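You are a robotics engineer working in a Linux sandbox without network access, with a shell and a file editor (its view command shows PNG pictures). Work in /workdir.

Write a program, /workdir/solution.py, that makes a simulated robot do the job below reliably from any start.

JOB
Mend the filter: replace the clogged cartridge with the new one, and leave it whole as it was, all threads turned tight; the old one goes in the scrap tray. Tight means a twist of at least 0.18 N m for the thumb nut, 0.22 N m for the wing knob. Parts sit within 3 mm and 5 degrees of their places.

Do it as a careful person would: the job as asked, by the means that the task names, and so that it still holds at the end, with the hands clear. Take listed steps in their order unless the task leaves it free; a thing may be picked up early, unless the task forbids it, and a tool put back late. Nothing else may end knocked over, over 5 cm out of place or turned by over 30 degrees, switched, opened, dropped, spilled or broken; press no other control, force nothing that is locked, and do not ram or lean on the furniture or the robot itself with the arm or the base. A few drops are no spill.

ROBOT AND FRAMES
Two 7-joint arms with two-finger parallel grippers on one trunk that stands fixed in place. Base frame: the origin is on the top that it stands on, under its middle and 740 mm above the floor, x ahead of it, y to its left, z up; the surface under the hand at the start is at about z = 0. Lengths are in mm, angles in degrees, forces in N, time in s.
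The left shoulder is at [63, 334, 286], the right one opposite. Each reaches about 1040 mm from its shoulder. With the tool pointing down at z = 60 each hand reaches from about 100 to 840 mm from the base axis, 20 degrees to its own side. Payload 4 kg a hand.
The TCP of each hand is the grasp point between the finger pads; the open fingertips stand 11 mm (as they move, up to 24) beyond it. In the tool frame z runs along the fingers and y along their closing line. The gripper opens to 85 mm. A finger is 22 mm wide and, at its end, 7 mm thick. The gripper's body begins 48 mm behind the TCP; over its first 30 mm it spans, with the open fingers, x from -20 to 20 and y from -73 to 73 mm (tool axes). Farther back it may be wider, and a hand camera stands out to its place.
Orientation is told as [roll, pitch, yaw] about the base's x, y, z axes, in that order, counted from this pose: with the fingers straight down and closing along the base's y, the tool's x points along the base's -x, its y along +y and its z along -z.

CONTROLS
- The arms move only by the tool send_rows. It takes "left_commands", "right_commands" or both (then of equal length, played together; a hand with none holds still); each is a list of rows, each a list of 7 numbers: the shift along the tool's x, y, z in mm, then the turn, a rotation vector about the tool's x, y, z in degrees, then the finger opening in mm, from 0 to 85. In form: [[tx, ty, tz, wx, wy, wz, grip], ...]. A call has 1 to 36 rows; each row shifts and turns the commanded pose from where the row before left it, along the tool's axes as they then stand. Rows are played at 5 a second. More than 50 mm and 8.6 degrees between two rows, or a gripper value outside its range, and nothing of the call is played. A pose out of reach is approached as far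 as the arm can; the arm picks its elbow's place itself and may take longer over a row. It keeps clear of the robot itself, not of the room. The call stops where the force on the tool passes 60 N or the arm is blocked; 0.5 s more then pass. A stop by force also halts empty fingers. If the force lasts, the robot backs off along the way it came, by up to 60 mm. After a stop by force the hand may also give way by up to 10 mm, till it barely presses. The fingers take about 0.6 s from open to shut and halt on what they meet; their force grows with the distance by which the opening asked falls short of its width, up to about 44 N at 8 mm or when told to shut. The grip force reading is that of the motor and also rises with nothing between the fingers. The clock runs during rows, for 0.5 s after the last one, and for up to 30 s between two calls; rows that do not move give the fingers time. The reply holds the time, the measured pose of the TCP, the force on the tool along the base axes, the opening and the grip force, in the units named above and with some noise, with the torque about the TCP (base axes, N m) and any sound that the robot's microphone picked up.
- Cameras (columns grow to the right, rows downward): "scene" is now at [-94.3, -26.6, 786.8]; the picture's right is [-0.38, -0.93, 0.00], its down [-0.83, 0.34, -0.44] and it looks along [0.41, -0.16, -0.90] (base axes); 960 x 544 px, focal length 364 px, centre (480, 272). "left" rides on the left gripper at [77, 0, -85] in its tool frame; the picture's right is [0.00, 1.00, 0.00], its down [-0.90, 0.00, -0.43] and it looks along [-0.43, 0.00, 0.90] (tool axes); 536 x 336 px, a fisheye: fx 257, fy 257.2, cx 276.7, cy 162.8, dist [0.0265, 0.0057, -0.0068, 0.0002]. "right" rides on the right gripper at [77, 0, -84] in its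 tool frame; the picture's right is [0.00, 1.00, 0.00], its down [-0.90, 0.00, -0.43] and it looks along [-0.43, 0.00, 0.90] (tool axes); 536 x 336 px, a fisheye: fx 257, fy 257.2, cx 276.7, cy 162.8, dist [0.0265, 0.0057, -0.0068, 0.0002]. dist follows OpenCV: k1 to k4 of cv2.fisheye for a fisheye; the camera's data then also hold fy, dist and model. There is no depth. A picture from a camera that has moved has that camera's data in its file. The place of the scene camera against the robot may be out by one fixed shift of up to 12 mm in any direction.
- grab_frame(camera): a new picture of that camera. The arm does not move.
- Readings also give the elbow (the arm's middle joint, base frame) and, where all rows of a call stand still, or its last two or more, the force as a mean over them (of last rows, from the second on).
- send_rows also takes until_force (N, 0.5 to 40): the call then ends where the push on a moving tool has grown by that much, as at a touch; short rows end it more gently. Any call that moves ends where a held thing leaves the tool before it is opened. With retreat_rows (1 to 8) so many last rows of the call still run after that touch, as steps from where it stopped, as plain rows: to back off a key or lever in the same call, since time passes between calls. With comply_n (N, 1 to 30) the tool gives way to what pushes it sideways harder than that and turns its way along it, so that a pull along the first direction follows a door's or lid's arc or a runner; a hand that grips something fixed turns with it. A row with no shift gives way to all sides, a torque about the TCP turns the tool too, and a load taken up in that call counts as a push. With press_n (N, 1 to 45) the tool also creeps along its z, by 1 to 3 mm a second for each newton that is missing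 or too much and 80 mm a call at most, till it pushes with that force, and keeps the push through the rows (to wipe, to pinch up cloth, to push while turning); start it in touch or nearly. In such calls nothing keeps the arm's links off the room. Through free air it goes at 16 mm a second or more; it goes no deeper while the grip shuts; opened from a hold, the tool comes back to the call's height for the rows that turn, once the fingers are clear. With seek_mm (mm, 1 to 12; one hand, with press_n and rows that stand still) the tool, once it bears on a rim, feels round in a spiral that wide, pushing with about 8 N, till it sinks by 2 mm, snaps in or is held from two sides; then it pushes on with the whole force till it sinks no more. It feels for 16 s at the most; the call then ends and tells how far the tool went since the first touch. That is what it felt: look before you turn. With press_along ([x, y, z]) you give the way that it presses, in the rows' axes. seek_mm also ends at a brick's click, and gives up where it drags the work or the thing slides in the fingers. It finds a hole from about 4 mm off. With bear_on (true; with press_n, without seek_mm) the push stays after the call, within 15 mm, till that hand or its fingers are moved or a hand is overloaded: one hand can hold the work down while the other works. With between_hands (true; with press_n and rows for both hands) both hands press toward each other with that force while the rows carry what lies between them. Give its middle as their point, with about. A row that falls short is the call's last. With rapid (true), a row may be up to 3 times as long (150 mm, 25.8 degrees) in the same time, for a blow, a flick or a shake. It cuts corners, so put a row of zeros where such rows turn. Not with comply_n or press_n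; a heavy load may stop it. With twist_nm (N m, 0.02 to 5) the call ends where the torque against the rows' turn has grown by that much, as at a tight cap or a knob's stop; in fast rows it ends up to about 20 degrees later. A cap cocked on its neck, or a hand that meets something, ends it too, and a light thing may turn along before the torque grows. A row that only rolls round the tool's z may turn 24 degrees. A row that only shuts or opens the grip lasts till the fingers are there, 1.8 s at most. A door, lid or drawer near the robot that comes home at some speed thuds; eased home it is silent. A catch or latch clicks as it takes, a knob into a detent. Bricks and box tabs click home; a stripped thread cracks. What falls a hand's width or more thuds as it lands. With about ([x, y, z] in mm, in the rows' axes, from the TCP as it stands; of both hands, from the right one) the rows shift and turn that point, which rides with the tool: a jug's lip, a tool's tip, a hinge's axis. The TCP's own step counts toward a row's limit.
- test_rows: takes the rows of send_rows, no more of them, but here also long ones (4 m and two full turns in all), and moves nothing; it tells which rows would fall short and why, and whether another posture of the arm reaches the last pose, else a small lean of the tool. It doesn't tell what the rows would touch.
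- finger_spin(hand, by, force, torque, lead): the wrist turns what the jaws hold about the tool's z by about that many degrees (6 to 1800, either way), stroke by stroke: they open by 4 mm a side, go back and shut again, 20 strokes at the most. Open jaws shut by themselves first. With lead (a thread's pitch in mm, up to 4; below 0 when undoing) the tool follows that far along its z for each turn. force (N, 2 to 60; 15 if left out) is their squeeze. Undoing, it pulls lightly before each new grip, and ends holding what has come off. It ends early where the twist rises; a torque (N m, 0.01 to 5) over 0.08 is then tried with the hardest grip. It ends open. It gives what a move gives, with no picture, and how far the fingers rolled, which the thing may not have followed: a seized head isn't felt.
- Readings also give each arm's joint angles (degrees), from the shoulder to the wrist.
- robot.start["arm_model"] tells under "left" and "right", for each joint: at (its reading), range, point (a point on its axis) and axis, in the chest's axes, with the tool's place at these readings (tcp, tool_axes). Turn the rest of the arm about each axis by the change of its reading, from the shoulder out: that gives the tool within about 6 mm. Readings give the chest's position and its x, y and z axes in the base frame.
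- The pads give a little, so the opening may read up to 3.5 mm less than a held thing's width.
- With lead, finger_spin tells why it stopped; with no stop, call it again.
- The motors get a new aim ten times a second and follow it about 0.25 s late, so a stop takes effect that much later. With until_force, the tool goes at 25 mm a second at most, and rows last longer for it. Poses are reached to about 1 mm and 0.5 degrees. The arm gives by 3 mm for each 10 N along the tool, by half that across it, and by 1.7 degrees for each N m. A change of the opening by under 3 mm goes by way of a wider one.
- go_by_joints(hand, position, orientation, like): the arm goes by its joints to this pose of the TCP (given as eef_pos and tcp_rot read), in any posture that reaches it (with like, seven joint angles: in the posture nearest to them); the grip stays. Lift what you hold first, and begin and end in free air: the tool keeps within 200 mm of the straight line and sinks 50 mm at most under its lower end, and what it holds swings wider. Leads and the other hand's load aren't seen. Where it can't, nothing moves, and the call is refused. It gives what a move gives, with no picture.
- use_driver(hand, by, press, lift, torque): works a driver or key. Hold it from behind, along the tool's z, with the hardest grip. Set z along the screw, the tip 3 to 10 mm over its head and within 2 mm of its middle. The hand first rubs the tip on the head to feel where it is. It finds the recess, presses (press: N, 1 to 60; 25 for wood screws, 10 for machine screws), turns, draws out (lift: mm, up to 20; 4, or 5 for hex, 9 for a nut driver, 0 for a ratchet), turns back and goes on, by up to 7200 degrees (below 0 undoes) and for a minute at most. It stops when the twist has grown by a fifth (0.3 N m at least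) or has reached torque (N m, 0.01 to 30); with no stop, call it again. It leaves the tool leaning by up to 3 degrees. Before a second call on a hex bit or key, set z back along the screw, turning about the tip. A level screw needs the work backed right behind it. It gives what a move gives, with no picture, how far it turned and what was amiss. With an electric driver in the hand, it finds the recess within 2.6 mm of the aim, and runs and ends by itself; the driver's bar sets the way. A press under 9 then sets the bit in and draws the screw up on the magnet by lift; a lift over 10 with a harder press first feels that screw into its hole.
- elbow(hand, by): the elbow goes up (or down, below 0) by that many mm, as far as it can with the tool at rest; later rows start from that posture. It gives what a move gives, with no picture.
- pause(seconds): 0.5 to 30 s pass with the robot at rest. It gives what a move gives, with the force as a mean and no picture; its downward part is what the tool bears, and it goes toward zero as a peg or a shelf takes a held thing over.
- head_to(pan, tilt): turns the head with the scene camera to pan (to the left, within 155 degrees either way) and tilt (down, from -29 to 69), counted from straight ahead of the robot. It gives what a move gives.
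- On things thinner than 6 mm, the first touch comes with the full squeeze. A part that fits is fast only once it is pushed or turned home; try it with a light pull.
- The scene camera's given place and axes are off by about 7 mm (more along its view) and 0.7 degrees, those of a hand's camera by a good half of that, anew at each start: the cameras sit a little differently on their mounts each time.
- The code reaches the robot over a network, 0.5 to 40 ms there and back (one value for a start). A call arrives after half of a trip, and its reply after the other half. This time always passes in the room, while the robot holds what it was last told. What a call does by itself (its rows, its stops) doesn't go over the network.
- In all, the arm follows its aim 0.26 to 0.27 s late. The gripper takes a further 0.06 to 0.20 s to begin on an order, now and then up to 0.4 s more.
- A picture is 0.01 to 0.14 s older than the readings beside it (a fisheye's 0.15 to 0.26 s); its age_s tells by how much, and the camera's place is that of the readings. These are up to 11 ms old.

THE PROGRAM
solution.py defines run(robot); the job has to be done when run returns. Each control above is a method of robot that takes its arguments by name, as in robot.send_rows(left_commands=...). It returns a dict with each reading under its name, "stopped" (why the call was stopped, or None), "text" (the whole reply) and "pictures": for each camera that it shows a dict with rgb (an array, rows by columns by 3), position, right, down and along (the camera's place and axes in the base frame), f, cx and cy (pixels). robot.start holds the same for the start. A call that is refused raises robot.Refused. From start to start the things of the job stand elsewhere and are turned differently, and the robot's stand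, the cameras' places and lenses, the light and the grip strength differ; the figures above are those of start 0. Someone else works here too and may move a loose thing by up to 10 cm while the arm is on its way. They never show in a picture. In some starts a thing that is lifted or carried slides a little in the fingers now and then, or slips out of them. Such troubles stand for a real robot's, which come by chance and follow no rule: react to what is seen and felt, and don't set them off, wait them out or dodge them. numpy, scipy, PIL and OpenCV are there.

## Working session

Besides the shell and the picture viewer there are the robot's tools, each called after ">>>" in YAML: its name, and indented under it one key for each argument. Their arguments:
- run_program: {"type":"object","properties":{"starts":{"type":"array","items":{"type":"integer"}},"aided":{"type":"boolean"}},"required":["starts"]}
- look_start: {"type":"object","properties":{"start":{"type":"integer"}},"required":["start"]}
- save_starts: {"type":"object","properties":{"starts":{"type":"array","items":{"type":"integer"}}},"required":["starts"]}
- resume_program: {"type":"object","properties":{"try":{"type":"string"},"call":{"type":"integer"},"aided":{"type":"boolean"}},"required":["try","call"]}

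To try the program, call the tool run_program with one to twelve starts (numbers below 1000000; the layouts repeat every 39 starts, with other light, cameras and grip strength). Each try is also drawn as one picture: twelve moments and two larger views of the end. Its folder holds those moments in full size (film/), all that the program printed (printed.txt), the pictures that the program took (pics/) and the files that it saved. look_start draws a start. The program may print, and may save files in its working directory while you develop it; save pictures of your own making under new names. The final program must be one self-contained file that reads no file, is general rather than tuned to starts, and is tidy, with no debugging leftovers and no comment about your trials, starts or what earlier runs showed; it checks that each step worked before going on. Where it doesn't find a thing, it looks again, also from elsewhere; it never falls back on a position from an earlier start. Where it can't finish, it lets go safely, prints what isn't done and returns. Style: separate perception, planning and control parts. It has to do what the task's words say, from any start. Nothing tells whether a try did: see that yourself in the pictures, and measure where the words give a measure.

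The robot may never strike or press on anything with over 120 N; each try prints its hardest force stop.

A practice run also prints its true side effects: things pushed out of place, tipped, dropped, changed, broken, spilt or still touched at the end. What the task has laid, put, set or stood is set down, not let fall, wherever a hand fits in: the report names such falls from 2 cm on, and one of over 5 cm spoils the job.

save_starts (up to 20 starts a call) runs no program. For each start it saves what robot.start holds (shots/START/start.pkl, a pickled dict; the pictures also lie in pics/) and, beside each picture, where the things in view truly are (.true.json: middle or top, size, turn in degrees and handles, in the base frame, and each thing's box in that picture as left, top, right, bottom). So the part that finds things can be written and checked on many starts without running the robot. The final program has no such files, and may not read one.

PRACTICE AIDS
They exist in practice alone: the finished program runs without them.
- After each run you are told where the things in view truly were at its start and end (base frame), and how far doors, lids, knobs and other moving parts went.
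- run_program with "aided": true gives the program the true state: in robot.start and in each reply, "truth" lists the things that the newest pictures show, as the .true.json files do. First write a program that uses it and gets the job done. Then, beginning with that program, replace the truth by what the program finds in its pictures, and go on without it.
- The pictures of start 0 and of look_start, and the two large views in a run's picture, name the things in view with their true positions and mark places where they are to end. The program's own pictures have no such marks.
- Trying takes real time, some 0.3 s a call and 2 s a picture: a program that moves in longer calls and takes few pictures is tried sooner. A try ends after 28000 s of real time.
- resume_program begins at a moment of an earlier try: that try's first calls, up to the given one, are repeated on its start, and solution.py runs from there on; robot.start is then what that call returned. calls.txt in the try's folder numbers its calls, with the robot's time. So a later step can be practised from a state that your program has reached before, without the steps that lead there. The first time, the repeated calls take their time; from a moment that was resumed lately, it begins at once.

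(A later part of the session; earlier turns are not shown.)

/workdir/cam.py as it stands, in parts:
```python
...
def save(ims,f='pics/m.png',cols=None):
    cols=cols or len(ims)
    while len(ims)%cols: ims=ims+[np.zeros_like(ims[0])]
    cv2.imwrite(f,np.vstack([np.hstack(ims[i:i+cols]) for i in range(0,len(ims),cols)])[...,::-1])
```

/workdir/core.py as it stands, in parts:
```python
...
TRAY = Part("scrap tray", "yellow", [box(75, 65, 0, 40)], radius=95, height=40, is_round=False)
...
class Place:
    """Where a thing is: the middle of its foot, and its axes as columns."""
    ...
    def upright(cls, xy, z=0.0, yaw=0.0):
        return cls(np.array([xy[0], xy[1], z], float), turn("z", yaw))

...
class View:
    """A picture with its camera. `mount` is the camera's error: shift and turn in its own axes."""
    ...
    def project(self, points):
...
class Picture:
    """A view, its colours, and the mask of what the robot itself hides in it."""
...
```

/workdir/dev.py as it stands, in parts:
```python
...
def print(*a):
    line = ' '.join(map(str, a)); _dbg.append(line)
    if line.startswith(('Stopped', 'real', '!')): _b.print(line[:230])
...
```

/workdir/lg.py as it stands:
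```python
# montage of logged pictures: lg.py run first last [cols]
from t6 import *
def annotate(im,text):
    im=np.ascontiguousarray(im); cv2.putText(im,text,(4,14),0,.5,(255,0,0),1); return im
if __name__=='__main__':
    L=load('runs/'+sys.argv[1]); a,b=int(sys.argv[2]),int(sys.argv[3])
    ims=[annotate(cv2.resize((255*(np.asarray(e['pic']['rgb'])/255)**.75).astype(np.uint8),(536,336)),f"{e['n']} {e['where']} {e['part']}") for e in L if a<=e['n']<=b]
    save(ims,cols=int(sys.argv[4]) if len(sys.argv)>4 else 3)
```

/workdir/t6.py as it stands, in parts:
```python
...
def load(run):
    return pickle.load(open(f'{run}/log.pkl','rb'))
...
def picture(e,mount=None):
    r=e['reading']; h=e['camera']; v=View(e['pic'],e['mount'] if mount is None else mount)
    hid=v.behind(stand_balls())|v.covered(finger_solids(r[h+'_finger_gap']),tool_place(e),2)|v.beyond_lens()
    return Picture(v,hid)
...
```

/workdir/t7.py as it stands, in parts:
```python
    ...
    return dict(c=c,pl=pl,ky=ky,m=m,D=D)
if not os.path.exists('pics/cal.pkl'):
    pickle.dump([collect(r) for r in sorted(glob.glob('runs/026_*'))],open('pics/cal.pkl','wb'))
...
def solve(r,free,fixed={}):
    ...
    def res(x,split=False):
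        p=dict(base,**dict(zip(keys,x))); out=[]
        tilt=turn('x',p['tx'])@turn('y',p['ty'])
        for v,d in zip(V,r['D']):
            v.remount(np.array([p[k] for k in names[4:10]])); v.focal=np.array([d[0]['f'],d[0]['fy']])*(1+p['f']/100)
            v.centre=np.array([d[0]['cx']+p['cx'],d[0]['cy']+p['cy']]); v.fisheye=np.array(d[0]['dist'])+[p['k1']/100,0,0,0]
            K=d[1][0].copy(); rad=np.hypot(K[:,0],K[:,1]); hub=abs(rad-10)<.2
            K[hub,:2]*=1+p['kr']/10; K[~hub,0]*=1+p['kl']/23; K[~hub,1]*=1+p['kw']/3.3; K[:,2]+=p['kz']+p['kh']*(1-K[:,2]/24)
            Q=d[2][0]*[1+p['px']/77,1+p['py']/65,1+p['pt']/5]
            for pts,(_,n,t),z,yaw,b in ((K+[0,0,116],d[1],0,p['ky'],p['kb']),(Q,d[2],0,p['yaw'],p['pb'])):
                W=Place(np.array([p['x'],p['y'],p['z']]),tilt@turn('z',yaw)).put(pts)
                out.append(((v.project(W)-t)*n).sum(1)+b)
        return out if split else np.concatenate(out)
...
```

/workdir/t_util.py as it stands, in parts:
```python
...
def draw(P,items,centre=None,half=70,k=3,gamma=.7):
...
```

View /workdir/pics/m.png

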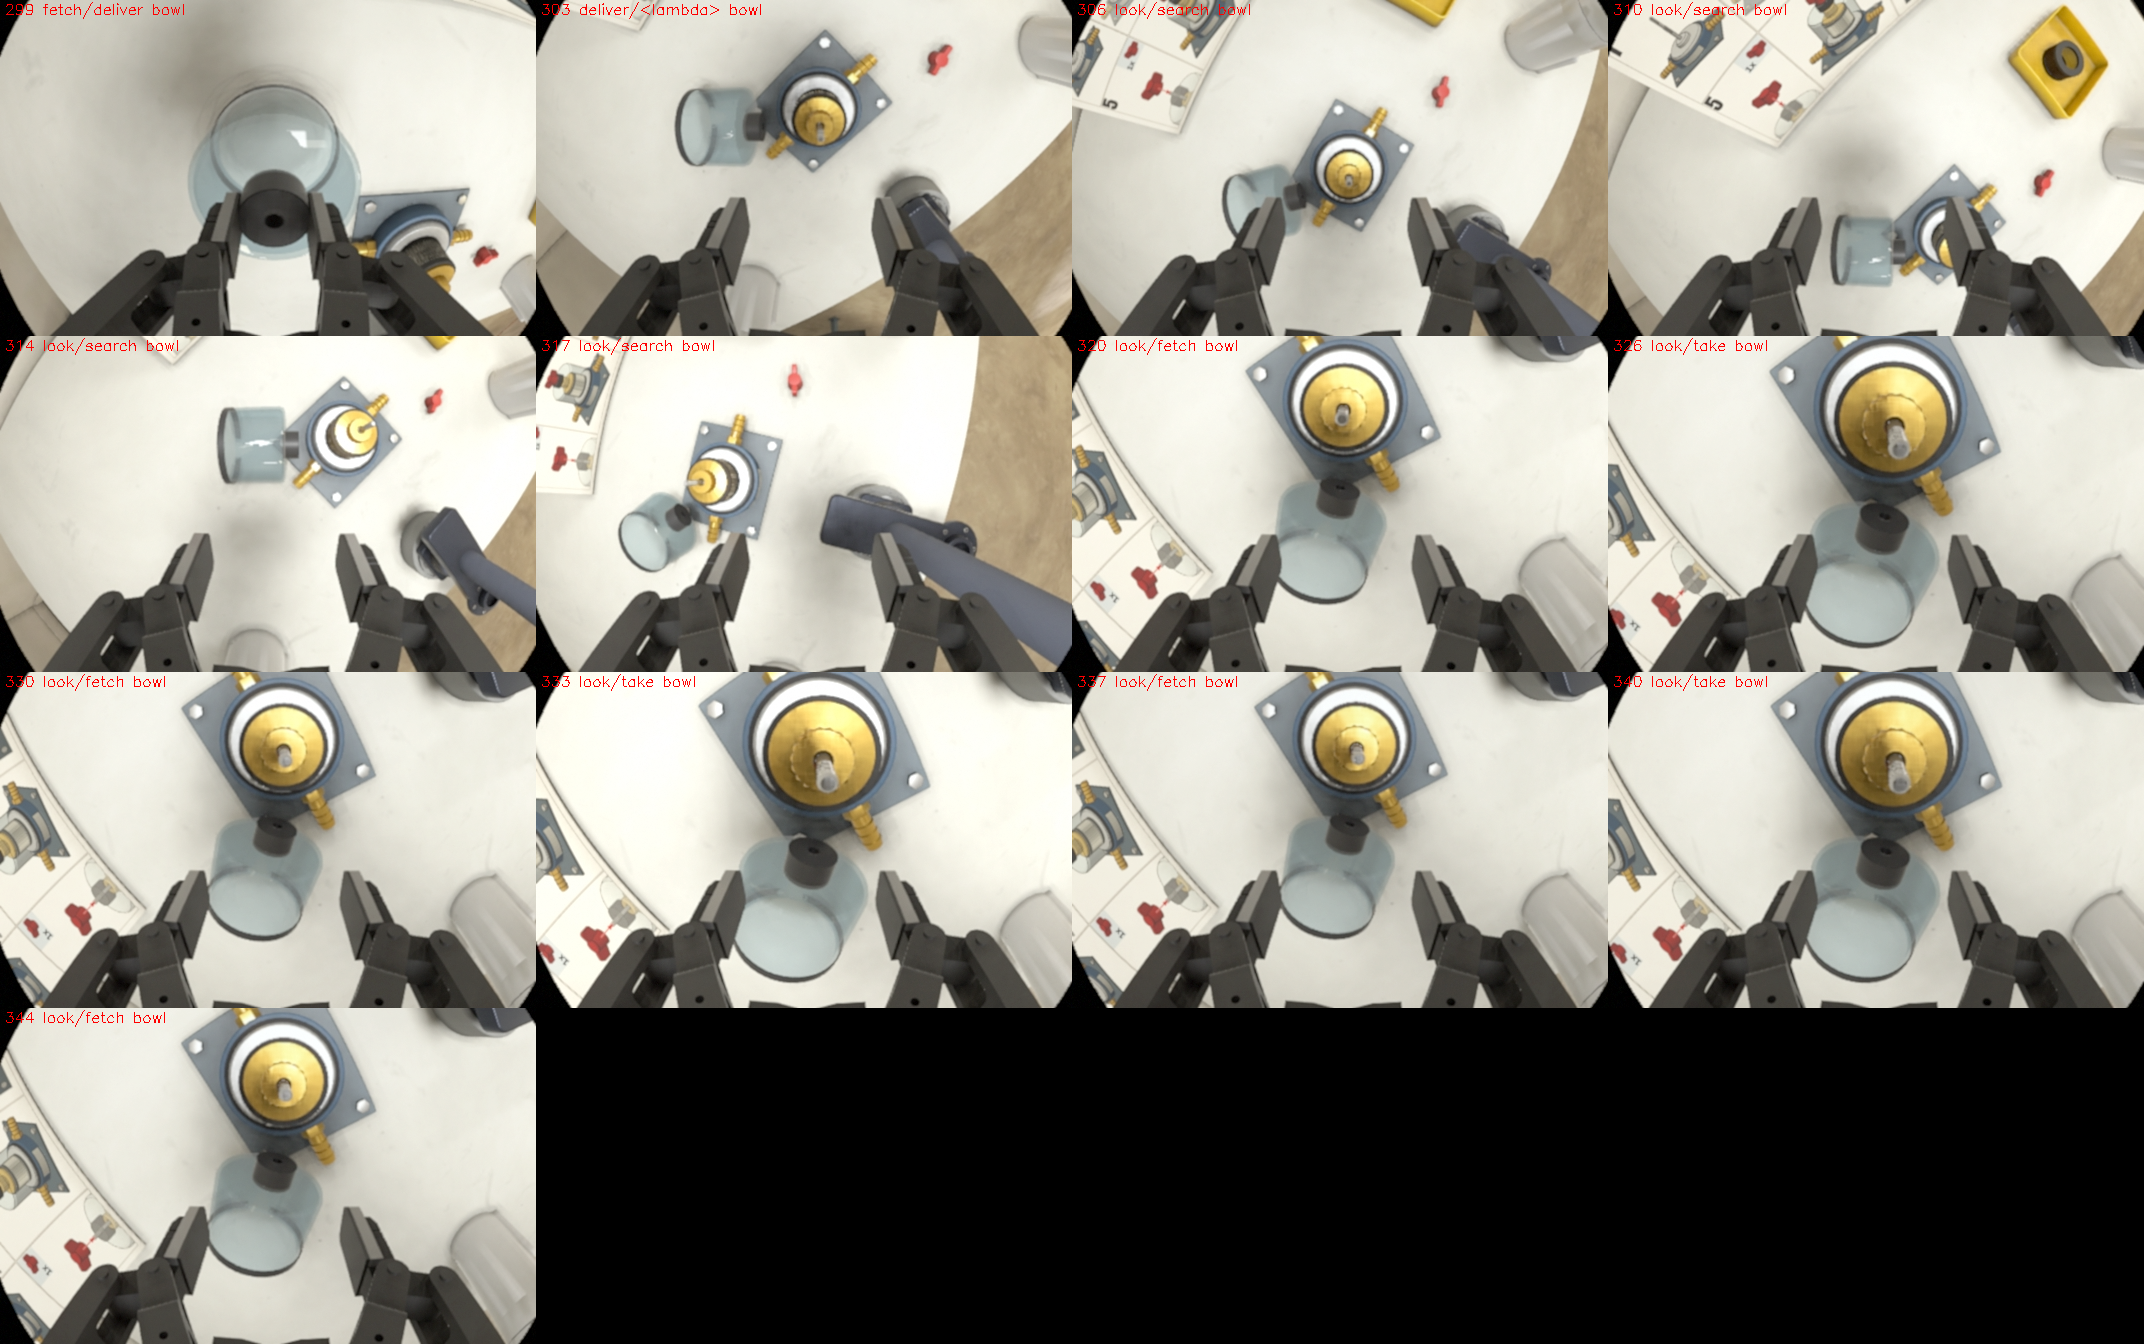

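```bash
cd /workdir; cat > t12.py <<'EOF'
from lg import *
ims=[]
for run,ns in (('028_start3',(4,5,6,7,8,9,181,186,190)),('028_start4',(175,181,185)),('028_start6',(145,146,147,148,149,150,163,164,165)),('028_start1',(76,77,78,79,103,104,105))):
    for e in load('runs/'+run):
        if e['n'] in ns:
            t=e['truth']['scrap tray']; pl=Place.upright(t['centre'],0,t['yaw'])
            P=picture(e) if e['camera']!='scene' else Picture(View(e['pic']),np.zeros((544,960),bool))
            if not (0<P.view.project(pl.origin)[0]<P.view.size[0]): continue
            ims.append(draw(P,[(TRAY.solids,pl)],pl.origin+[0,0,20],half=90,k=2))
            P.view.rgb=np.dstack([P.colours['yellow']]*3)*255; ims.append(draw(P,[],pl.origin+[0,0,20],half=90,k=2))
save(ims[:20],cols=4)
EOF
python3 t12.py; sed -i "s/026_/028_/; s/pics\/cal.pkl/pics\/cal2.pkl/g" t7.py; python3 - <<'EOF'
s=open('/workdir/t7.py').read()
s=s.replace("sorted(glob.glob('runs/028_*'))","sorted(glob.glob('runs/02[78]_*'))").replace("1+p['px']/77","1+p['px']/75")
open('/workdir/t7.py','w').write(s)
EOF
cat > t8.py <<'EOF'
from t7 import *
for free,fixed in (([],{}),(['pt'],{}),(['z'],{}),(['kz'],{}),(['f'],{}),(['kb','pb'],{}),(['px','py'],{}),(['kb','pb','pt','kz'],{}),(['kb','pb','pt','z'],{})):
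    S=[solve(r,free,fixed) for r in R]; X=np.array([s[0] for s in S]); E=X[:,:2]-[r['c'] for r in R]
    print(free,'cost',np.mean([s[1] for s in S]).round(1),'err',np.sqrt((E**2).sum(1).mean()).round(2),'mount',X[:,4:10].mean(0),X[:,10:].mean(0),X[:,10:].std(0),flush=True)
print(np.mean([s[2] for s in S],0))
EOF
OMP_NUM_THREADS=1 python3 t8.py
```

```text
[] cost 91.3 err 0.59 mount [-2.45  0.11 -1.61  0.23 -0.17  0.23] [] []
['pt'] cost 82.3 err 0.56 mount [-2.38  0.69 -0.41  0.04 -0.16  0.2 ] [-2.14] [0.31]
['z'] cost 71.6 err 0.54 mount [-2.46 -1.41 -0.4   0.41 -0.17  0.2 ] [-2.55] [0.39]
['kz'] cost 85.1 err 0.58 mount [-2.5  -1.5  -1.53  0.51 -0.18  0.23] [-1.93] [0.49]
['f'] cost 90.6 err 0.59 mount [-2.42  0.12 -2.18  0.23 -0.16  0.22] [0.2] [0.61]
['kb', 'pb'] cost 86.1 err 0.57 mount [-2.41  0.32 -0.15  0.18 -0.17  0.2 ] [-0.07 -0.43] [0.08 0.09]
['px', 'py'] cost 85.2 err 0.55 mount [-2.39  0.33 -0.03  0.18 -0.16  0.2 ] [-0.61 -0.49] [0.12 0.08]
['kb', 'pb', 'pt', 'kz'] cost 64.3 err 0.55 mount [-2.44 -1.81 -1.93  0.39 -0.16  0.22] [ 0.33  1.02 -6.31 -3.61] [0.08 0.19 0.98 0.57]
['kb', 'pb', 'pt', 'z'] cost 64.1 err 0.54 mount [-2.44 -2.02 -2.12  0.42 -0.16  0.21] [ 0.36  1.   -2.31 -3.81] [0.07 0.19 0.48 0.71]
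[0.51 0.16 0.46 0.15 0.48 0.12 0.48 0.14 0.36 0.1 ]
```

View /workdir/pics/m.png

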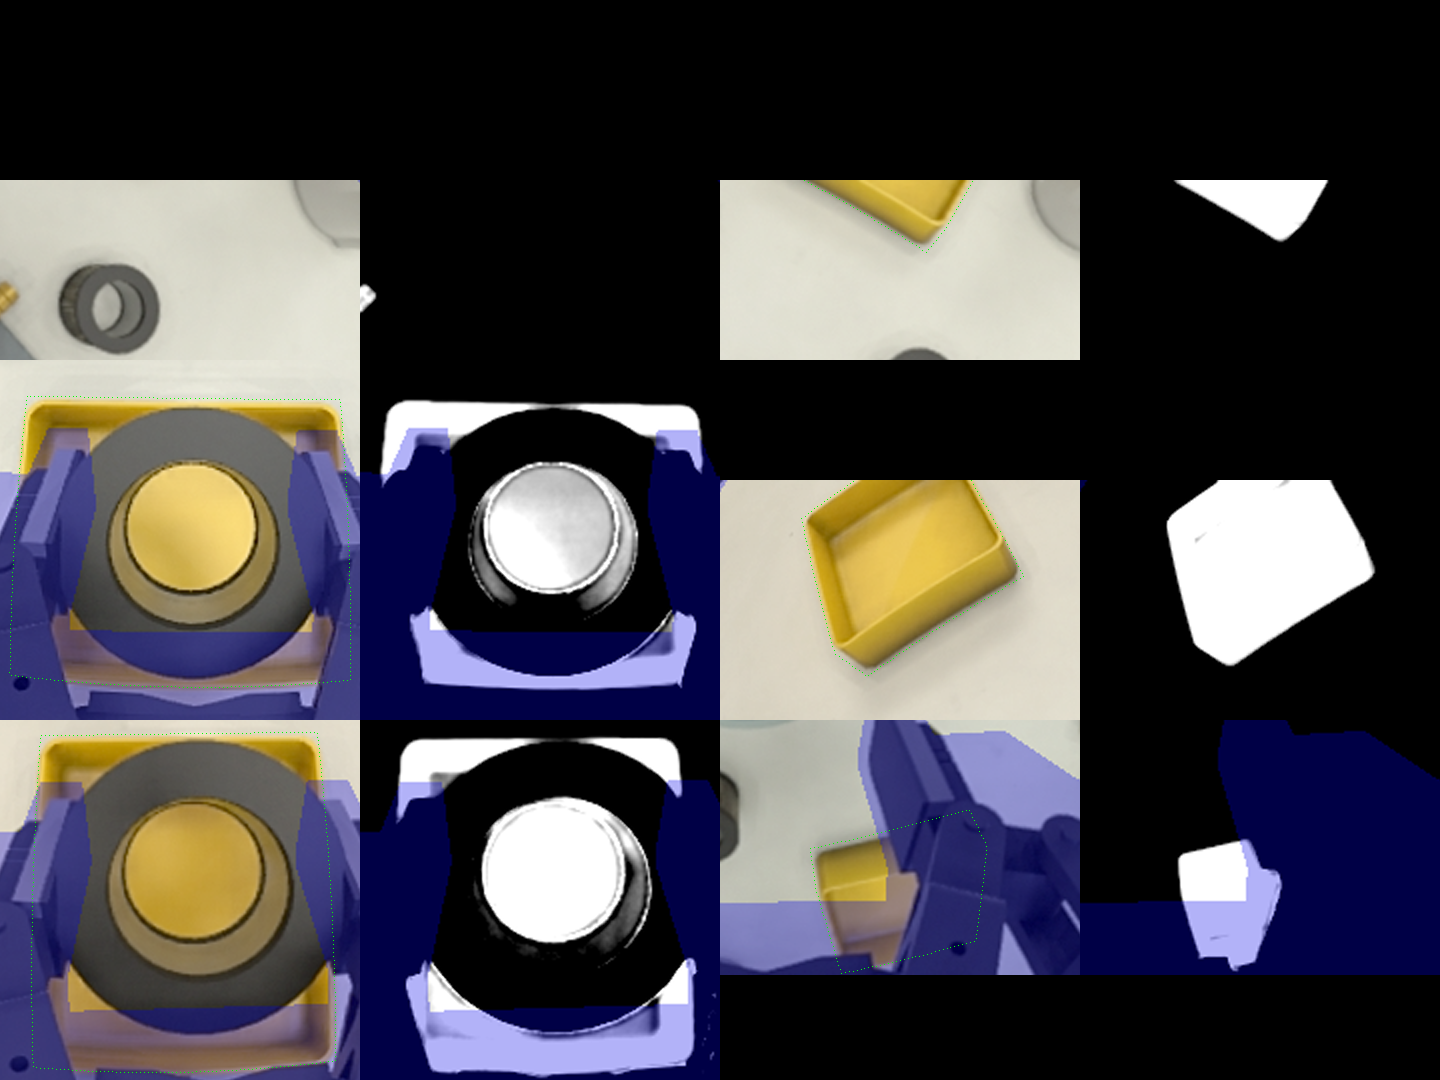

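```bash
cd /workdir && ls && wc -l src/* && cat mk.py && cat src/a_base.py src/b_see.py
```

```text
cam.py
core.py
dev.py
exp.py
kin.py
lg.py
lib0.py
mk.py
mont.py
only_survey.py
pics
runs
shots
solution.py
src
start0
t1.py
t10.py
t11.py
t12.py
t2.py
t3.py
t4.py
t5.py
t6.py
t7.py
t8.py
t9.py
t_util.py
tab.py
tri.py
  212 src/a_base.py
  320 src/b_see.py
  170 src/c_plan.py
  562 src/d_control.py
 1264 total
import sys,glob
src=''.join(open(f).read() for f in sorted(glob.glob('src/[a-y]_*.py')))
open('core.py','w').write(src)
extra=''.join(open(f).read() for f in sys.argv[1:] if f!='-')
if len(sys.argv)>1: open('solution.py','w').write(src+extra)
"""Mend the pump inlet filter: swap its cartridge and turn both threads tight.

The file has four parts: what is known of the things, perception, planning and control.
Lengths are in mm, angles in degrees. A tool pose is (x, y, z, yaw, lean): the fingers
close across the yaw's direction, and the wrist leans towards it.
"""
from dataclasses import dataclass

import cv2
import numpy as np
from scipy import ndimage
from scipy.optimize import least_squares, minimize
from scipy.spatial.transform import Rotation


class Trouble(Exception):
    """A step of the job could not be done."""


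# ======================================================================================
# Geometry and the things of the job
# ======================================================================================

def wrap(angle, period=360.0):
    return (angle + period / 2) % period - period / 2


def heading(angle):
    angle = np.radians(angle)
    return np.stack([np.cos(angle), np.sin(angle)], -1)


def bearing(vector):
    return np.degrees(np.arctan2(vector[1], vector[0]))


def turn(axis, angle):
    return Rotation.from_euler(axis, angle, degrees=True).as_matrix()


def tool_axes(yaw, lean):
    """The tool's x, y and z as columns; takes arrays as well."""
    yaw, lean = np.broadcast_arrays(np.radians(yaw), np.radians(lean))
    cy, sy, cl, sl = np.cos(yaw), np.sin(yaw), np.cos(lean), np.sin(lean)
    rows = [[-cl * cy, -sy, -sl * cy], [-cl * sy, cy, -sl * sy], [sl, 0 * sl, -cl]]
    return np.stack([np.stack(row, -1) for row in rows], -2)


def ring(radius, z, count=32):
    return np.c_[radius * heading(np.arange(count) * 360.0 / count), np.full(count, float(z))]


def cylinder(radius, bottom, top):
    return np.vstack([ring(radius, bottom), ring(radius, top)])


def rectangle(half_x, half_y, z, count=6):
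    corners = np.array([[1, 1], [-1, 1], [-1, -1], [1, -1], [1, 1]]) * [half_x, half_y]
    outline = np.vstack([np.linspace(a, b, count, endpoint=False) for a, b in zip(corners, corners[1:])])
    return np.c_[outline, np.full(len(outline), float(z))]


def box(half_x, half_y, bottom, top):
    return np.vstack([rectangle(half_x, half_y, bottom), rectangle(half_x, half_y, top)])


@dataclass(eq=False)
class Part:
    """A loose thing. Its own frame has the origin in the middle of its foot, z up."""
    name: str
    colour: str
    solids: list            # convex pieces that have this colour
    radius: float
    height: float
    seat: float = 0.0       # height of its foot in the whole filter
    grip: float = 0.0       # height of the TCP over its foot
    width: float = 0.0      # between the fingers
    opening: float = 0.0    # that lets go of it
    lean: float = 0.0       # of the hand that holds it
    pitch: float = 0.0      # of its thread
    travel: float = 0.0     # along its thread, from seated to free
    twist: float = 0.0      # N m at which the wrist stops tightening it
    is_round: bool = True

    @property
    def body(self):
        """One convex piece that holds all of it."""
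        return cylinder(self.radius, 0, self.height) if self.is_round else np.vstack(self.solids)


KNOB = Part("wing knob", "red",
            [np.vstack([ring(11, 0), ring(8.9, 24)]), np.vstack([box(20, 3.1, 10, 24), box(23.2, 3.1, 12, 22)])],
            radius=23, height=24, seat=116, grip=27, width=20, opening=60,
            pitch=1.0, travel=6.2, twist=0.6, is_round=False)
BOWL = Part("bowl", "black", [cylinder(16.9, 69, 88)],
            radius=46, height=88, seat=28, grip=99, width=34, opening=62)
NUT = Part("thumb nut", "brass", [cylinder(25.1, 0, 3), cylinder(12.5, 0, 19)],
           radius=25, height=19, seat=75, grip=29, width=24.5, opening=42,
           pitch=1.25, travel=7.8, twist=0.4)
OLD, NEW = (Part(name, "black", [cylinder(29, 0, 40)],
                 radius=29, height=40, seat=35, grip=27, width=55.3, opening=80, lean=35)
            for name in ("clogged cartridge", "new cartridge"))
TRAY = Part("scrap tray", "yellow", [box(75, 65, 0, 40)], radius=95, height=40, is_round=False)

REACH = 1150.0              # nothing farther from the robot belongs to the job
TRAY_FLOOR = 4.0
ROD_TOP = 130.0
PLATE = (75.0, 65.0, 5.0)   # half length along the hose barbs, half width, thickness
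FILTER_SOLIDS = [box(*PLATE[:2], 0, 8), box(97, 9, 8, 26), cylinder(50, 0, 36), cylinder(4, 0, ROD_TOP)]


@dataclass
class Place:
    """Where a thing is: the middle of its foot, and its axes as columns."""
    origin: np.ndarray
    axes: np.ndarray

    @classmethod
    def upright(cls, xy, z=0.0, yaw=0.0):
        return cls(np.array([xy[0], xy[1], z], float), turn("z", yaw))

    @property
    def xy(self):
        return self.origin[:2]

    @property
    def yaw(self):
        return bearing(self.axes[:, 0])

    @property
    def tilt(self):
        return np.degrees(np.arccos(np.clip(self.axes[2, 2], -1, 1)))

    @property
    def tool_pose(self):
        axes = self.axes
        return np.r_[self.origin, bearing(axes[:, 1]) - 90, np.degrees(np.arctan2(axes[2, 0], -axes[2, 2]))]

    def put(self, points):
        return np.asarray(points) @ self.axes.T + self.origin

    def apart(self, other):
        """The distance and the angle between two places."""
        angle = Rotation.from_matrix(self.axes.T @ other.axes).magnitude()
        return np.linalg.norm(self.origin - other.origin), np.degrees(angle)


class Kinematics:
    """One arm's joints and links; all methods work on many postures at once."""

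    HAND = np.array([[0, 45, -8, 14], [0, -45, -8, 14], [0, 52, -38, 20], [0, -52, -38, 20],
                     [0, 50, -65, 24], [0, -50, -65, 24], [0, 0, -70, 26], [0, 0, -110, 42],
                     [77, 0, -85, 20], [50, 0, -105, 20], [55, 25, -160, 28], [55, -25, -160, 28],
                     [0, 0, -150, 46], [0, 0, -200, 48], [0, 0, -255, 48]], float)

    def __init__(self, start, side):
        model = start["arm_model"][side]
        chest, origin = np.array(start["chest axes"]).T, np.array(start["chest position"])
        self.zero = np.array(model["at"], float)
        self.limits = np.array(model["range"], float)
        self.points = np.array(model["point"]) @ chest.T + origin
        self.directions = np.array(model["axis"]) @ chest.T
        self.directions /= np.linalg.norm(self.directions, axis=1, keepdims=True)
        self.tcp = chest @ model["tcp"] + origin
        self.axes = chest @ np.array(model["tool_axes"]).T
        self.shoulder = self.points[1]

    def forward(self, joints):
        """The TCP, the tool's axes, and a point and the direction of each joint's axis."""
        spin, shift = np.tile(np.eye(3), (len(joints), 1, 1)), np.zeros((len(joints), 3))
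        points, directions = [], []
        for point, direction, angle in zip(self.points, self.directions, np.radians(joints - self.zero).T):
            points.append(spin @ point + shift)
            directions.append(spin @ direction)
            spin = spin @ Rotation.from_rotvec(np.outer(angle, direction)).as_matrix()
            shift = points[-1] - spin @ point
        return spin @ self.tcp + shift, spin @ self.axes, np.stack(points, 1), np.stack(directions, 1)

    def follow(self, joints, poses):
        """One step of least joint motion towards the poses, as the arm's controller takes it."""
        tcp, axes, points, directions = self.forward(joints)
        jacobian = np.concatenate([np.cross(directions, tcp[:, None] - points) / 1000, directions], 2)
        twist = tool_axes(poses[:, 3], poses[:, 4]) @ axes.transpose(0, 2, 1)
        error = np.c_[(poses[:, :3] - tcp) / 1000, Rotation.from_matrix(twist).as_rotvec()]
        gram = jacobian.transpose(0, 2, 1) @ jacobian + 2e-5 * np.eye(6)
        return joints + np.degrees(jacobian @ np.linalg.solve(gram, error[..., None]))[..., 0]

    def balls(self, joints):
        """The TCP, and balls (x, y, z, radius) that stand for the hand, forearm and upper arm."""
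        tcp, axes, points, _ = self.forward(joints)
        hand = self.HAND[:, :3] @ axes.transpose(0, 2, 1) + tcp[:, None]
        share = np.linspace(0, 1, 7)[:-1, None]
        links = [points[:, [a]] + share * (points[:, [b]] - points[:, [a]]) for a, b in ((5, 3), (3, 1))]
        radii = np.r_[self.HAND[:, 3], np.full(2 * len(share), 54.0)]
        centres = np.concatenate([hand, *links], 1)
        return tcp, np.concatenate([centres, np.tile(radii[:, None], (len(joints), 1, 1))], 2)

    def elbow_swing(self, joints):
        """How far the elbow is from the upright plane through the shoulder and the wrist."""
        points = self.forward(joints)[2]
        wrist, elbow = (points[:, joint, :2] - points[:, 1, :2] for joint in (5, 3))
        return (wrist[:, 0] * elbow[:, 1] - wrist[:, 1] * elbow[:, 0]) / np.linalg.norm(wrist, axis=1)

    def base_balls(self):
        return np.array([[*self.shoulder[:2], z, 54.0] for z in np.linspace(0, self.shoulder[2], 8)])


def stand_balls():
    """Balls that stand for the post between the arms and the pole that carries the head."""
    post = [[0, 0, 25, 54], [45, 0, 92, 30], [10, 0, 92, 32], [-30, 0, 70, 45]]
    pole = np.linspace([-20, 0, 120, 24], [-150, 0, 660, 24], 20)
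    return np.vstack([post, pole])


# ======================================================================================
# Perception
# ======================================================================================

class View:
    """A picture with its camera. `mount` is the camera's error: shift and turn in its own axes."""

    def __init__(self, picture, mount=np.zeros(6)):
        self.picture = picture
        self.rgb = np.asarray(picture["rgb"], np.float32)
        self.size = self.rgb.shape[1], self.rgb.shape[0]
        self.focal = np.array([picture["f"], picture.get("fy", picture["f"])], float)
        self.centre = np.array([picture["cx"], picture["cy"]], float)
        self.fisheye = np.array(picture["dist"], float) if picture.get("model") == "fisheye" else None
        self.remount(mount)

    def remount(self, mount):
        axes = np.array([self.picture[key] for key in ("right", "down", "along")], float)
        self.position = np.array(self.picture["position"], float) + mount[:3] @ axes
        self.axes = Rotation.from_rotvec(np.radians(mount[3:])).as_matrix() @ axes

    def _bend(self, angle):
        return angle * np.polyval(np.r_[self.fisheye[::-1], 1.0], angle ** 2)

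    def project(self, points):
        local = (np.asarray(points, float) - self.position) @ self.axes.T
        if self.fisheye is None:
            scale = 1 / np.maximum(local[..., 2], 1.0)
        else:
            aside = np.hypot(local[..., 0], local[..., 1]) + 1e-9
            scale = self._bend(np.minimum(np.arctan2(aside, local[..., 2]), 1.6)) / aside
        return local[..., :2] * scale[..., None] * self.focal + self.centre

    def rays(self, pixels):
        flat = (np.asarray(pixels, float) - self.centre) / self.focal
        bent = np.linalg.norm(flat, axis=-1, keepdims=True) + 1e-9
        angle = np.arctan(bent) if self.fisheye is None else bent
        for _ in range(0 if self.fisheye is None else 6):
            angle = angle * bent / self._bend(angle)
        return np.concatenate([flat / bent * np.sin(angle), np.cos(angle)], -1) @ self.axes

    def on_level(self, pixels, z):
        rays = self.rays(pixels)
        return self.position + rays * (z - self.position[2]) / np.minimum(rays[..., 2:], -1e-3)

    def sample(self, image, pixels, outside=0.0):
        grid = np.asarray(pixels, np.float32)
        return cv2.remap(image, grid[..., 0], grid[..., 1], cv2.INTER_LINEAR, borderValue=(outside,) * 3)

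    def pixel_grid(self, step):
        columns, rows = (np.arange(0, length, step) + (step - 1) / 2 for length in self.size)
        return np.stack(np.meshgrid(columns, rows), -1)

    def behind(self, balls):
        """Mask of the pixels that look at one of the balls."""
        offsets = balls[:, :3] - self.position
        distances = np.linalg.norm(offsets, axis=1)
        limits = np.sqrt(np.clip(distances ** 2 - balls[:, 3] ** 2, 0, None))
        coarse = (self.rays(self.pixel_grid(4)) @ offsets.T > limits).any(-1)
        return cv2.resize(coarse.astype(np.uint8), self.size, interpolation=cv2.INTER_NEAREST) > 0

    def beyond_lens(self):
        """Mask of the black corners of a fisheye's picture."""
        return np.linalg.norm(self.pixel_grid(1) - self.centre, axis=-1) > 1.1 * self.focal[0]

    def covered(self, solids, place, margin=0):
        """Mask of the pixels that show the solids."""
        mask = np.zeros(self.size[::-1], np.uint8)
        for solid in solids:
            pixels = np.clip(self.project(place.put(solid)), -4000, 4000)
            cv2.fillConvexPoly(mask, cv2.convexHull(np.round(pixels * 8).astype(np.int32)), 1, shift=3)
        return (cv2.dilate(mask, np.ones((2 * margin + 1,) * 2, np.uint8)) if margin else mask) > 0

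    def contour(self, solids, place, spacing=2.0):
        """Points of the solids' joint outline, in their own frame, and its outward normals."""
        flats = [self.project(place.put(solid)).astype(np.float32) for solid in solids]
        hulls = [cv2.convexHull(flat, returnPoints=False)[:, 0] for flat in flats]
        points, normals = [], []
        for index, (solid, flat, hull) in enumerate(zip(solids, flats, hulls)):
            loop = np.r_[hull, hull[0]]
            steps = np.diff(flat[loop], axis=0)
            lengths = np.r_[0, np.cumsum(np.linalg.norm(steps, axis=1))]
            at = np.linspace(0, lengths[-1], int(np.clip(lengths[-1] / spacing, 12, 400)), endpoint=False)
            own = np.stack([np.interp(at, lengths, column) for column in solid[loop].T], 1)
            along = steps[np.minimum(np.searchsorted(lengths, at, "right") - 1, len(steps) - 1)]
            outward = along[:, ::-1] * [1, -1] / (np.linalg.norm(along, axis=1, keepdims=True) + 1e-9)
            beyond = self.project(place.put(own)) + 1.5 * outward
            others = [flats[other][hulls[other]] for other in range(len(solids)) if other != index]
            bare = [all(cv2.pointPolygonTest(other, tuple(pixel), False) < 0 for other in others) for pixel in beyond]
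            points.append(own[bare])
            normals.append(outward[bare])
        return np.vstack(points), np.vstack(normals)


class Colours:
    """How much each pixel looks like one of the job's colours, from 0 to 1, in the table's light."""

    def __init__(self, view, hidden):
        rgb = cv2.GaussianBlur(view.rgb, (0, 0), 0.6)
        ground = view.on_level(view.pixel_grid(4), 0.0)
        near = (ground[..., 0] > 0) & (ground[..., 0] < 900) & (np.abs(ground[..., 1]) < 380) & ~hidden[::4, ::4]
        samples = rgb[::4, ::4][near if near.sum() > 300 else ~hidden[::4, ::4]]
        weakest = samples.min(1)
        white = np.median(samples[weakest >= np.percentile(weakest, 60)], axis=0)
        self.balanced = rgb / white
        self.light = self.balanced.mean(2)
        red, green, blue = np.moveaxis(self.balanced, 2, 0)
        self.redness = (red - green) / (red + green + 0.06)
        self.yellowness = (green - blue) / (green + blue + 0.06)

    @staticmethod
    def _ramp(value, low, high):
        return np.clip((value - low) / (high - low), 0, 1).astype(np.float32)

    def __getitem__(self, colour):
        ramp, redness, yellowness = self._ramp, self.redness, self.yellowness
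        if colour == "red":
            return ramp(redness, 0.2, 0.4) * ramp(redness - yellowness, 0.0, 0.2)
        if colour == "yellow":
            return ramp(yellowness, 0.2, 0.4) * ramp(redness, 0.35, 0.25)
        if colour == "brass":
            return ramp(yellowness, 0.1, 0.3) * ramp(redness, 0.35, 0.25)
        if colour == "black":
            return ramp(self.light, 0.55, 0.35) * ramp(np.maximum(redness, yellowness), 0.4, 0.25)
        if colour == "slate":
            return ramp(self.light, 0.7, 0.55) * ramp(np.maximum(redness, yellowness), 0.1, 0.03)
        return ramp(self.light, 0.4, 0.6) * ramp(np.maximum(abs(redness), abs(yellowness)), 0.09, 0.05)


def blobs(evidence, least=6):
    """The area and middle of each patch in an evidence image, the largest first."""
    _, _, stats, middles = cv2.connectedComponentsWithStats((evidence > 0.5).astype(np.uint8))
    patches = [(area, middle) for area, middle in zip(stats[1:, cv2.CC_STAT_AREA], middles[1:]) if area >= least]
    return sorted(patches, key=lambda patch: -patch[0])


class Outline:
    """The outline of some solids in a picture, matched to the edges of their colour."""

    def __init__(self, picture, solids, colour, hidden, placer):
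        self.view, self.rgb = picture.view, picture.colours.balanced
        self.solids, self.placer = solids, placer
        self.evidence, self.hidden = picture.colours[colour], hidden.astype(np.float32)

    def match(self, values, reach):
        """Seeks, along each normal, the step from the colour to something else."""
        points, normals = self.view.contour(self.solids, self.placer(values))
        pixels = self.view.project(self.placer(values).put(points))
        offsets = np.arange(-reach - 2, reach + 2.1, 0.5)
        lines = pixels[:, None] + offsets[:, None] * normals[:, None]
        rgb, inside = self.view.sample(self.rgb, lines), self.view.sample(self.evidence, lines)
        covered = self.view.sample(self.hidden, lines, 1.0) > 0
        step = np.linalg.norm(rgb[:, 6:-2] - rgb[:, 2:-6], axis=2)
        fits = inside[:, :-8] * (1 - 0.7 * inside[:, 8:]) * ~(covered[:, :-8] | covered[:, 8:])
        rows, best = np.arange(len(pixels)), (np.sqrt(step) * fits).argmax(1)
        near = np.clip(best[:, None] + np.arange(-4, 5), 0, step.shape[1] - 1)
        peak = step[rows[:, None], near]
        weights = np.clip(peak - 0.5 * peak.max(1, keepdims=True), 1e-9, None)
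        targets = pixels + (offsets[4:-4][near] * weights).sum(1)[:, None] / weights.sum(1)[:, None] * normals
        self.in_view = ~covered[:, len(offsets) // 2 - 4:len(offsets) // 2 + 5].any(1)
        found = (fits[rows, best] > 0.35) & (step[rows, best] > 0.05) & self.in_view
        self.points, self.normals, self.targets = points[found], normals[found], targets[found]

    def gaps(self, values):
        return ((self.view.project(self.placer(values).put(self.points)) - self.targets) * self.normals).sum(1)

    def quality(self, values):
        """The share of the outline in view that lies on an edge; less where little is in view."""
        on_edge = np.count_nonzero(np.abs(self.gaps(values)) < 1.5)
        return on_edge / max(np.count_nonzero(self.in_view), 0.4 * len(self.in_view))


def fit(outlines, guess, leeway, reaches, with_mount=False):
    """The values, within about `leeway` of the guess, that put the outlines on their edges.
    With `with_mount`, the last six of them are the camera's error."""
    values = guess = np.array(guess, float)

    def misses(trial):
        for outline in outlines if with_mount else []:
            outline.view.remount(trial[-6:])
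        return np.concatenate([outline.gaps(trial) for outline in outlines] + [(trial - guess) / leeway])

    for reach in reaches:
        for outline in outlines:
            outline.match(values, reach)
        values = least_squares(misses, values, loss="soft_l1", f_scale=0.5, max_nfev=15).x
        misses(values)
    return values


def calibrate(pictures, guess):
    """The filter's place, the knob's yaw and the hand camera's error, from views of the whole filter."""
    def plate(values):
        return Place.upright(values, 0.0, values[2])

    def knob(values):
        return Place.upright(values, KNOB.seat, values[3])

    outlines = []
    for picture in pictures:
        above_plate = picture.hidden | picture.view.covered([*FILTER_SOLIDS[1:], cylinder(46, 0, 110)], guess, 4)
        outlines.append(Outline(picture, [box(*PLATE[:2], 0, PLATE[2])], "slate", above_plate, plate))
    leeway = np.array([30, 30, 30, 90, 4, 4, 4, 0.6, 0.6, 0.6])
    values = fit(outlines, [*guess.xy, guess.yaw, 0, *np.zeros(6)], leeway, (12, 8, 4), with_mount=True)
    values[3] = max(np.arange(0, 180, 5.0), key=lambda yaw: sum(
        picture.colours["red"][picture.view.covered(KNOB.solids, Place.upright(values, KNOB.seat, yaw))].mean()
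        for picture in pictures))
    outlines += [Outline(picture, KNOB.solids, "red", picture.hidden, knob) for picture in pictures]
    values = fit(outlines, values, leeway, (6, 3, 2), with_mount=True)
    quality = np.mean([outline.quality(values) for outline in outlines])
    return plate(values), values[3], values[-6:], quality


def finger_solids(gap):
    """The fingers of a hand with this opening, in the tool's frame."""
    tip = 11 + 13 * np.sqrt(max(0.0, 1 - (gap / 85) ** 2))
    solids = []
    for side in (-1, 1):
        pad = box(11.5, 4, tip - 40, tip) + [0, side * (gap / 2 + 4), 0]
        link = np.vstack([rectangle(14, 10, tip - 24) + [0, side * (gap / 2 + 14), 0],
                          rectangle(20, 24, -50) + [0, side * (gap / 4 + 32), 0]])
        solids += [pad, link]
    return solids + [box(20, 20, -80, -48)]


class Picture:
    """A view, its colours, and the mask of what the robot itself hides in it."""

    def __init__(self, view, hidden):
        self.view, self.hidden, self.colours = view, hidden, Colours(view, hidden)

    def find_filter(self):
        """The whole filter: a red knob at its height over a slate plate with two brass barbs."""
        view, (half_x, half_y, top) = self.view, PLATE
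        plate = np.array([[x, y, top] for x in np.linspace(6 - half_x, half_x - 6, 14)
                          for y in np.linspace(6 - half_y, half_y - 6, 12) if np.hypot(x, y) > 55 and abs(y) > 12])
        barbs = np.array([[side * x, 0, 18] for side in (-1, 1) for x in (62, 72, 82, 90)], float)
        around = np.array([point for point in rectangle(half_x + 10, half_y + 10, 0, 10) if abs(point[1]) > 16])
        probes = [(plate, self.colours["slate"], 0.4), (barbs, self.colours["brass"], 0.3),
                  (around, self.colours["table"], 0.3)]
        shifts = np.stack(np.meshgrid(*[np.arange(-12, 13, 4.0)] * 2, [0.0]), -1).reshape(-1, 1, 3)
        best, found = 0.55, None
        for _, middle in blobs(self.colours["red"])[:15]:
            foot = view.on_level(middle, KNOB.seat + 0.7 * KNOB.height) * [1, 1, 0]
            for yaw in np.arange(0, 180, 5.0) if np.linalg.norm(foot) < REACH else []:
                scores = sum(weight * view.sample(colour, view.project(points @ turn("z", yaw).T + foot + shifts)).mean(1)
                             for points, colour, weight in probes)
                if scores.max() > best:
                    best, found = scores.max(), Place.upright(foot + shifts[scores.argmax(), 0], yaw=yaw)
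        return found

    def find(self, part, others, near=None, within=REACH, level=0.0, expected=None):
        """The part where it stands on the table, and how well it fits; `others` are masked."""
        view, hidden = self.view, self.hidden.copy()
        for solids, place in others:
            hidden |= view.covered(solids, place, 2)
        evidence = self.colours[part.colour] * ~hidden
        filled = np.maximum(evidence, ndimage.binary_fill_holes(evidence > 0.5))
        middle_z = level + np.vstack(part.solids)[:, 2].mean()
        yaws = [0.0] if part.is_round else np.arange(0, 180, 15.0)
        guesses = [(*expected.xy, expected.yaw)] if expected else []
        for area, middle in blobs(filled, 20)[:25]:
            xy = view.on_level(middle, middle_z)[:2]
            if np.linalg.norm(xy - (0 if near is None else near)) < within:
                masks = [view.covered(part.solids, Place.upright(xy, level, yaw)) & ~hidden for yaw in yaws]
                index = int(np.argmax([(2 * filled[mask] - 1).sum() for mask in masks]))
                if 0.4 < area / max(masks[index].sum(), 1) < 2.5:
                    guesses.append((*xy, yaws[index]))
        best = None, 0.0
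        for guess in guesses:
            outline = Outline(self, part.solids, part.colour, hidden, lambda v: Place.upright(v, level, v[2]))
            reach = float(np.clip(np.sqrt(view.covered(part.solids, outline.placer(guess)).sum()) / 5, 3, 14))
            values = fit([outline], guess, 100.0, (reach, reach, 3, 2))
            mask = view.covered(part.solids, outline.placer(values)) & ~hidden
            score = outline.quality(values) * filled[mask].sum() / max(mask.sum(), 1)
            if score > best[1]:
                best = outline.placer(values), score
        return best


class TableMap:
    """Where the table is bare, and where something unknown stands on it or the table ends."""

    CELL, CORNER, SHAPE = 5.0, np.array([-250.0, -800.0]), (290, 320)

    def __init__(self, picture, things, seed):
        view, light = picture.view, picture.colours.light
        known = ndimage.binary_dilation(picture.hidden, iterations=6)
        for solids, place in things:
            known |= view.covered(solids, place, 6)
        slope = ndimage.gaussian_gradient_magnitude(np.log(light + 0.05), 1.0)
        marked = ((slope > 0.035) | (picture.colours["table"] < 0.5)) & ~known
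        cells = np.stack([*np.indices(self.SHAPE), np.zeros(self.SHAPE)], -1) * self.CELL + [*self.CORNER, 0]
        pixels = view.project(cells)
        seen = view.sample((~picture.hidden).astype(np.float32), pixels) > 0.99
        marked = view.sample(marked.astype(np.float32), pixels) > 0.3
        labels, _ = ndimage.label(ndimage.binary_dilation(marked))
        marked &= np.bincount(labels.ravel())[labels] > 60
        labels, _ = ndimage.label(self._distance(marked) > 45)
        around = labels[np.linalg.norm(cells[..., :2] - seed, axis=-1) < 150]
        table = self._distance(labels == np.bincount(around[around > 0], minlength=2).argmax()) <= 45
        self.bare = self._distance(~(table & seen))
        self.open = self._distance(~table & seen) - self._distance(table | ~seen)

    def _distance(self, mask):
        return ndimage.distance_transform_edt(~mask) * self.CELL

    def _at(self, field, xy):
        index = np.clip(np.round((np.asarray(xy) - self.CORNER) / self.CELL).astype(int), 0, np.array(self.SHAPE) - 1)
        return field[index[..., 0], index[..., 1]]

    def bare_radius(self, xy):
        """How far round the points the table was seen to be bare."""
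        return self._at(self.bare, xy)

    def open_radius(self, xy):
        """How far the points are from anything unknown; below zero within it."""
        return self._at(self.open, xy)
```

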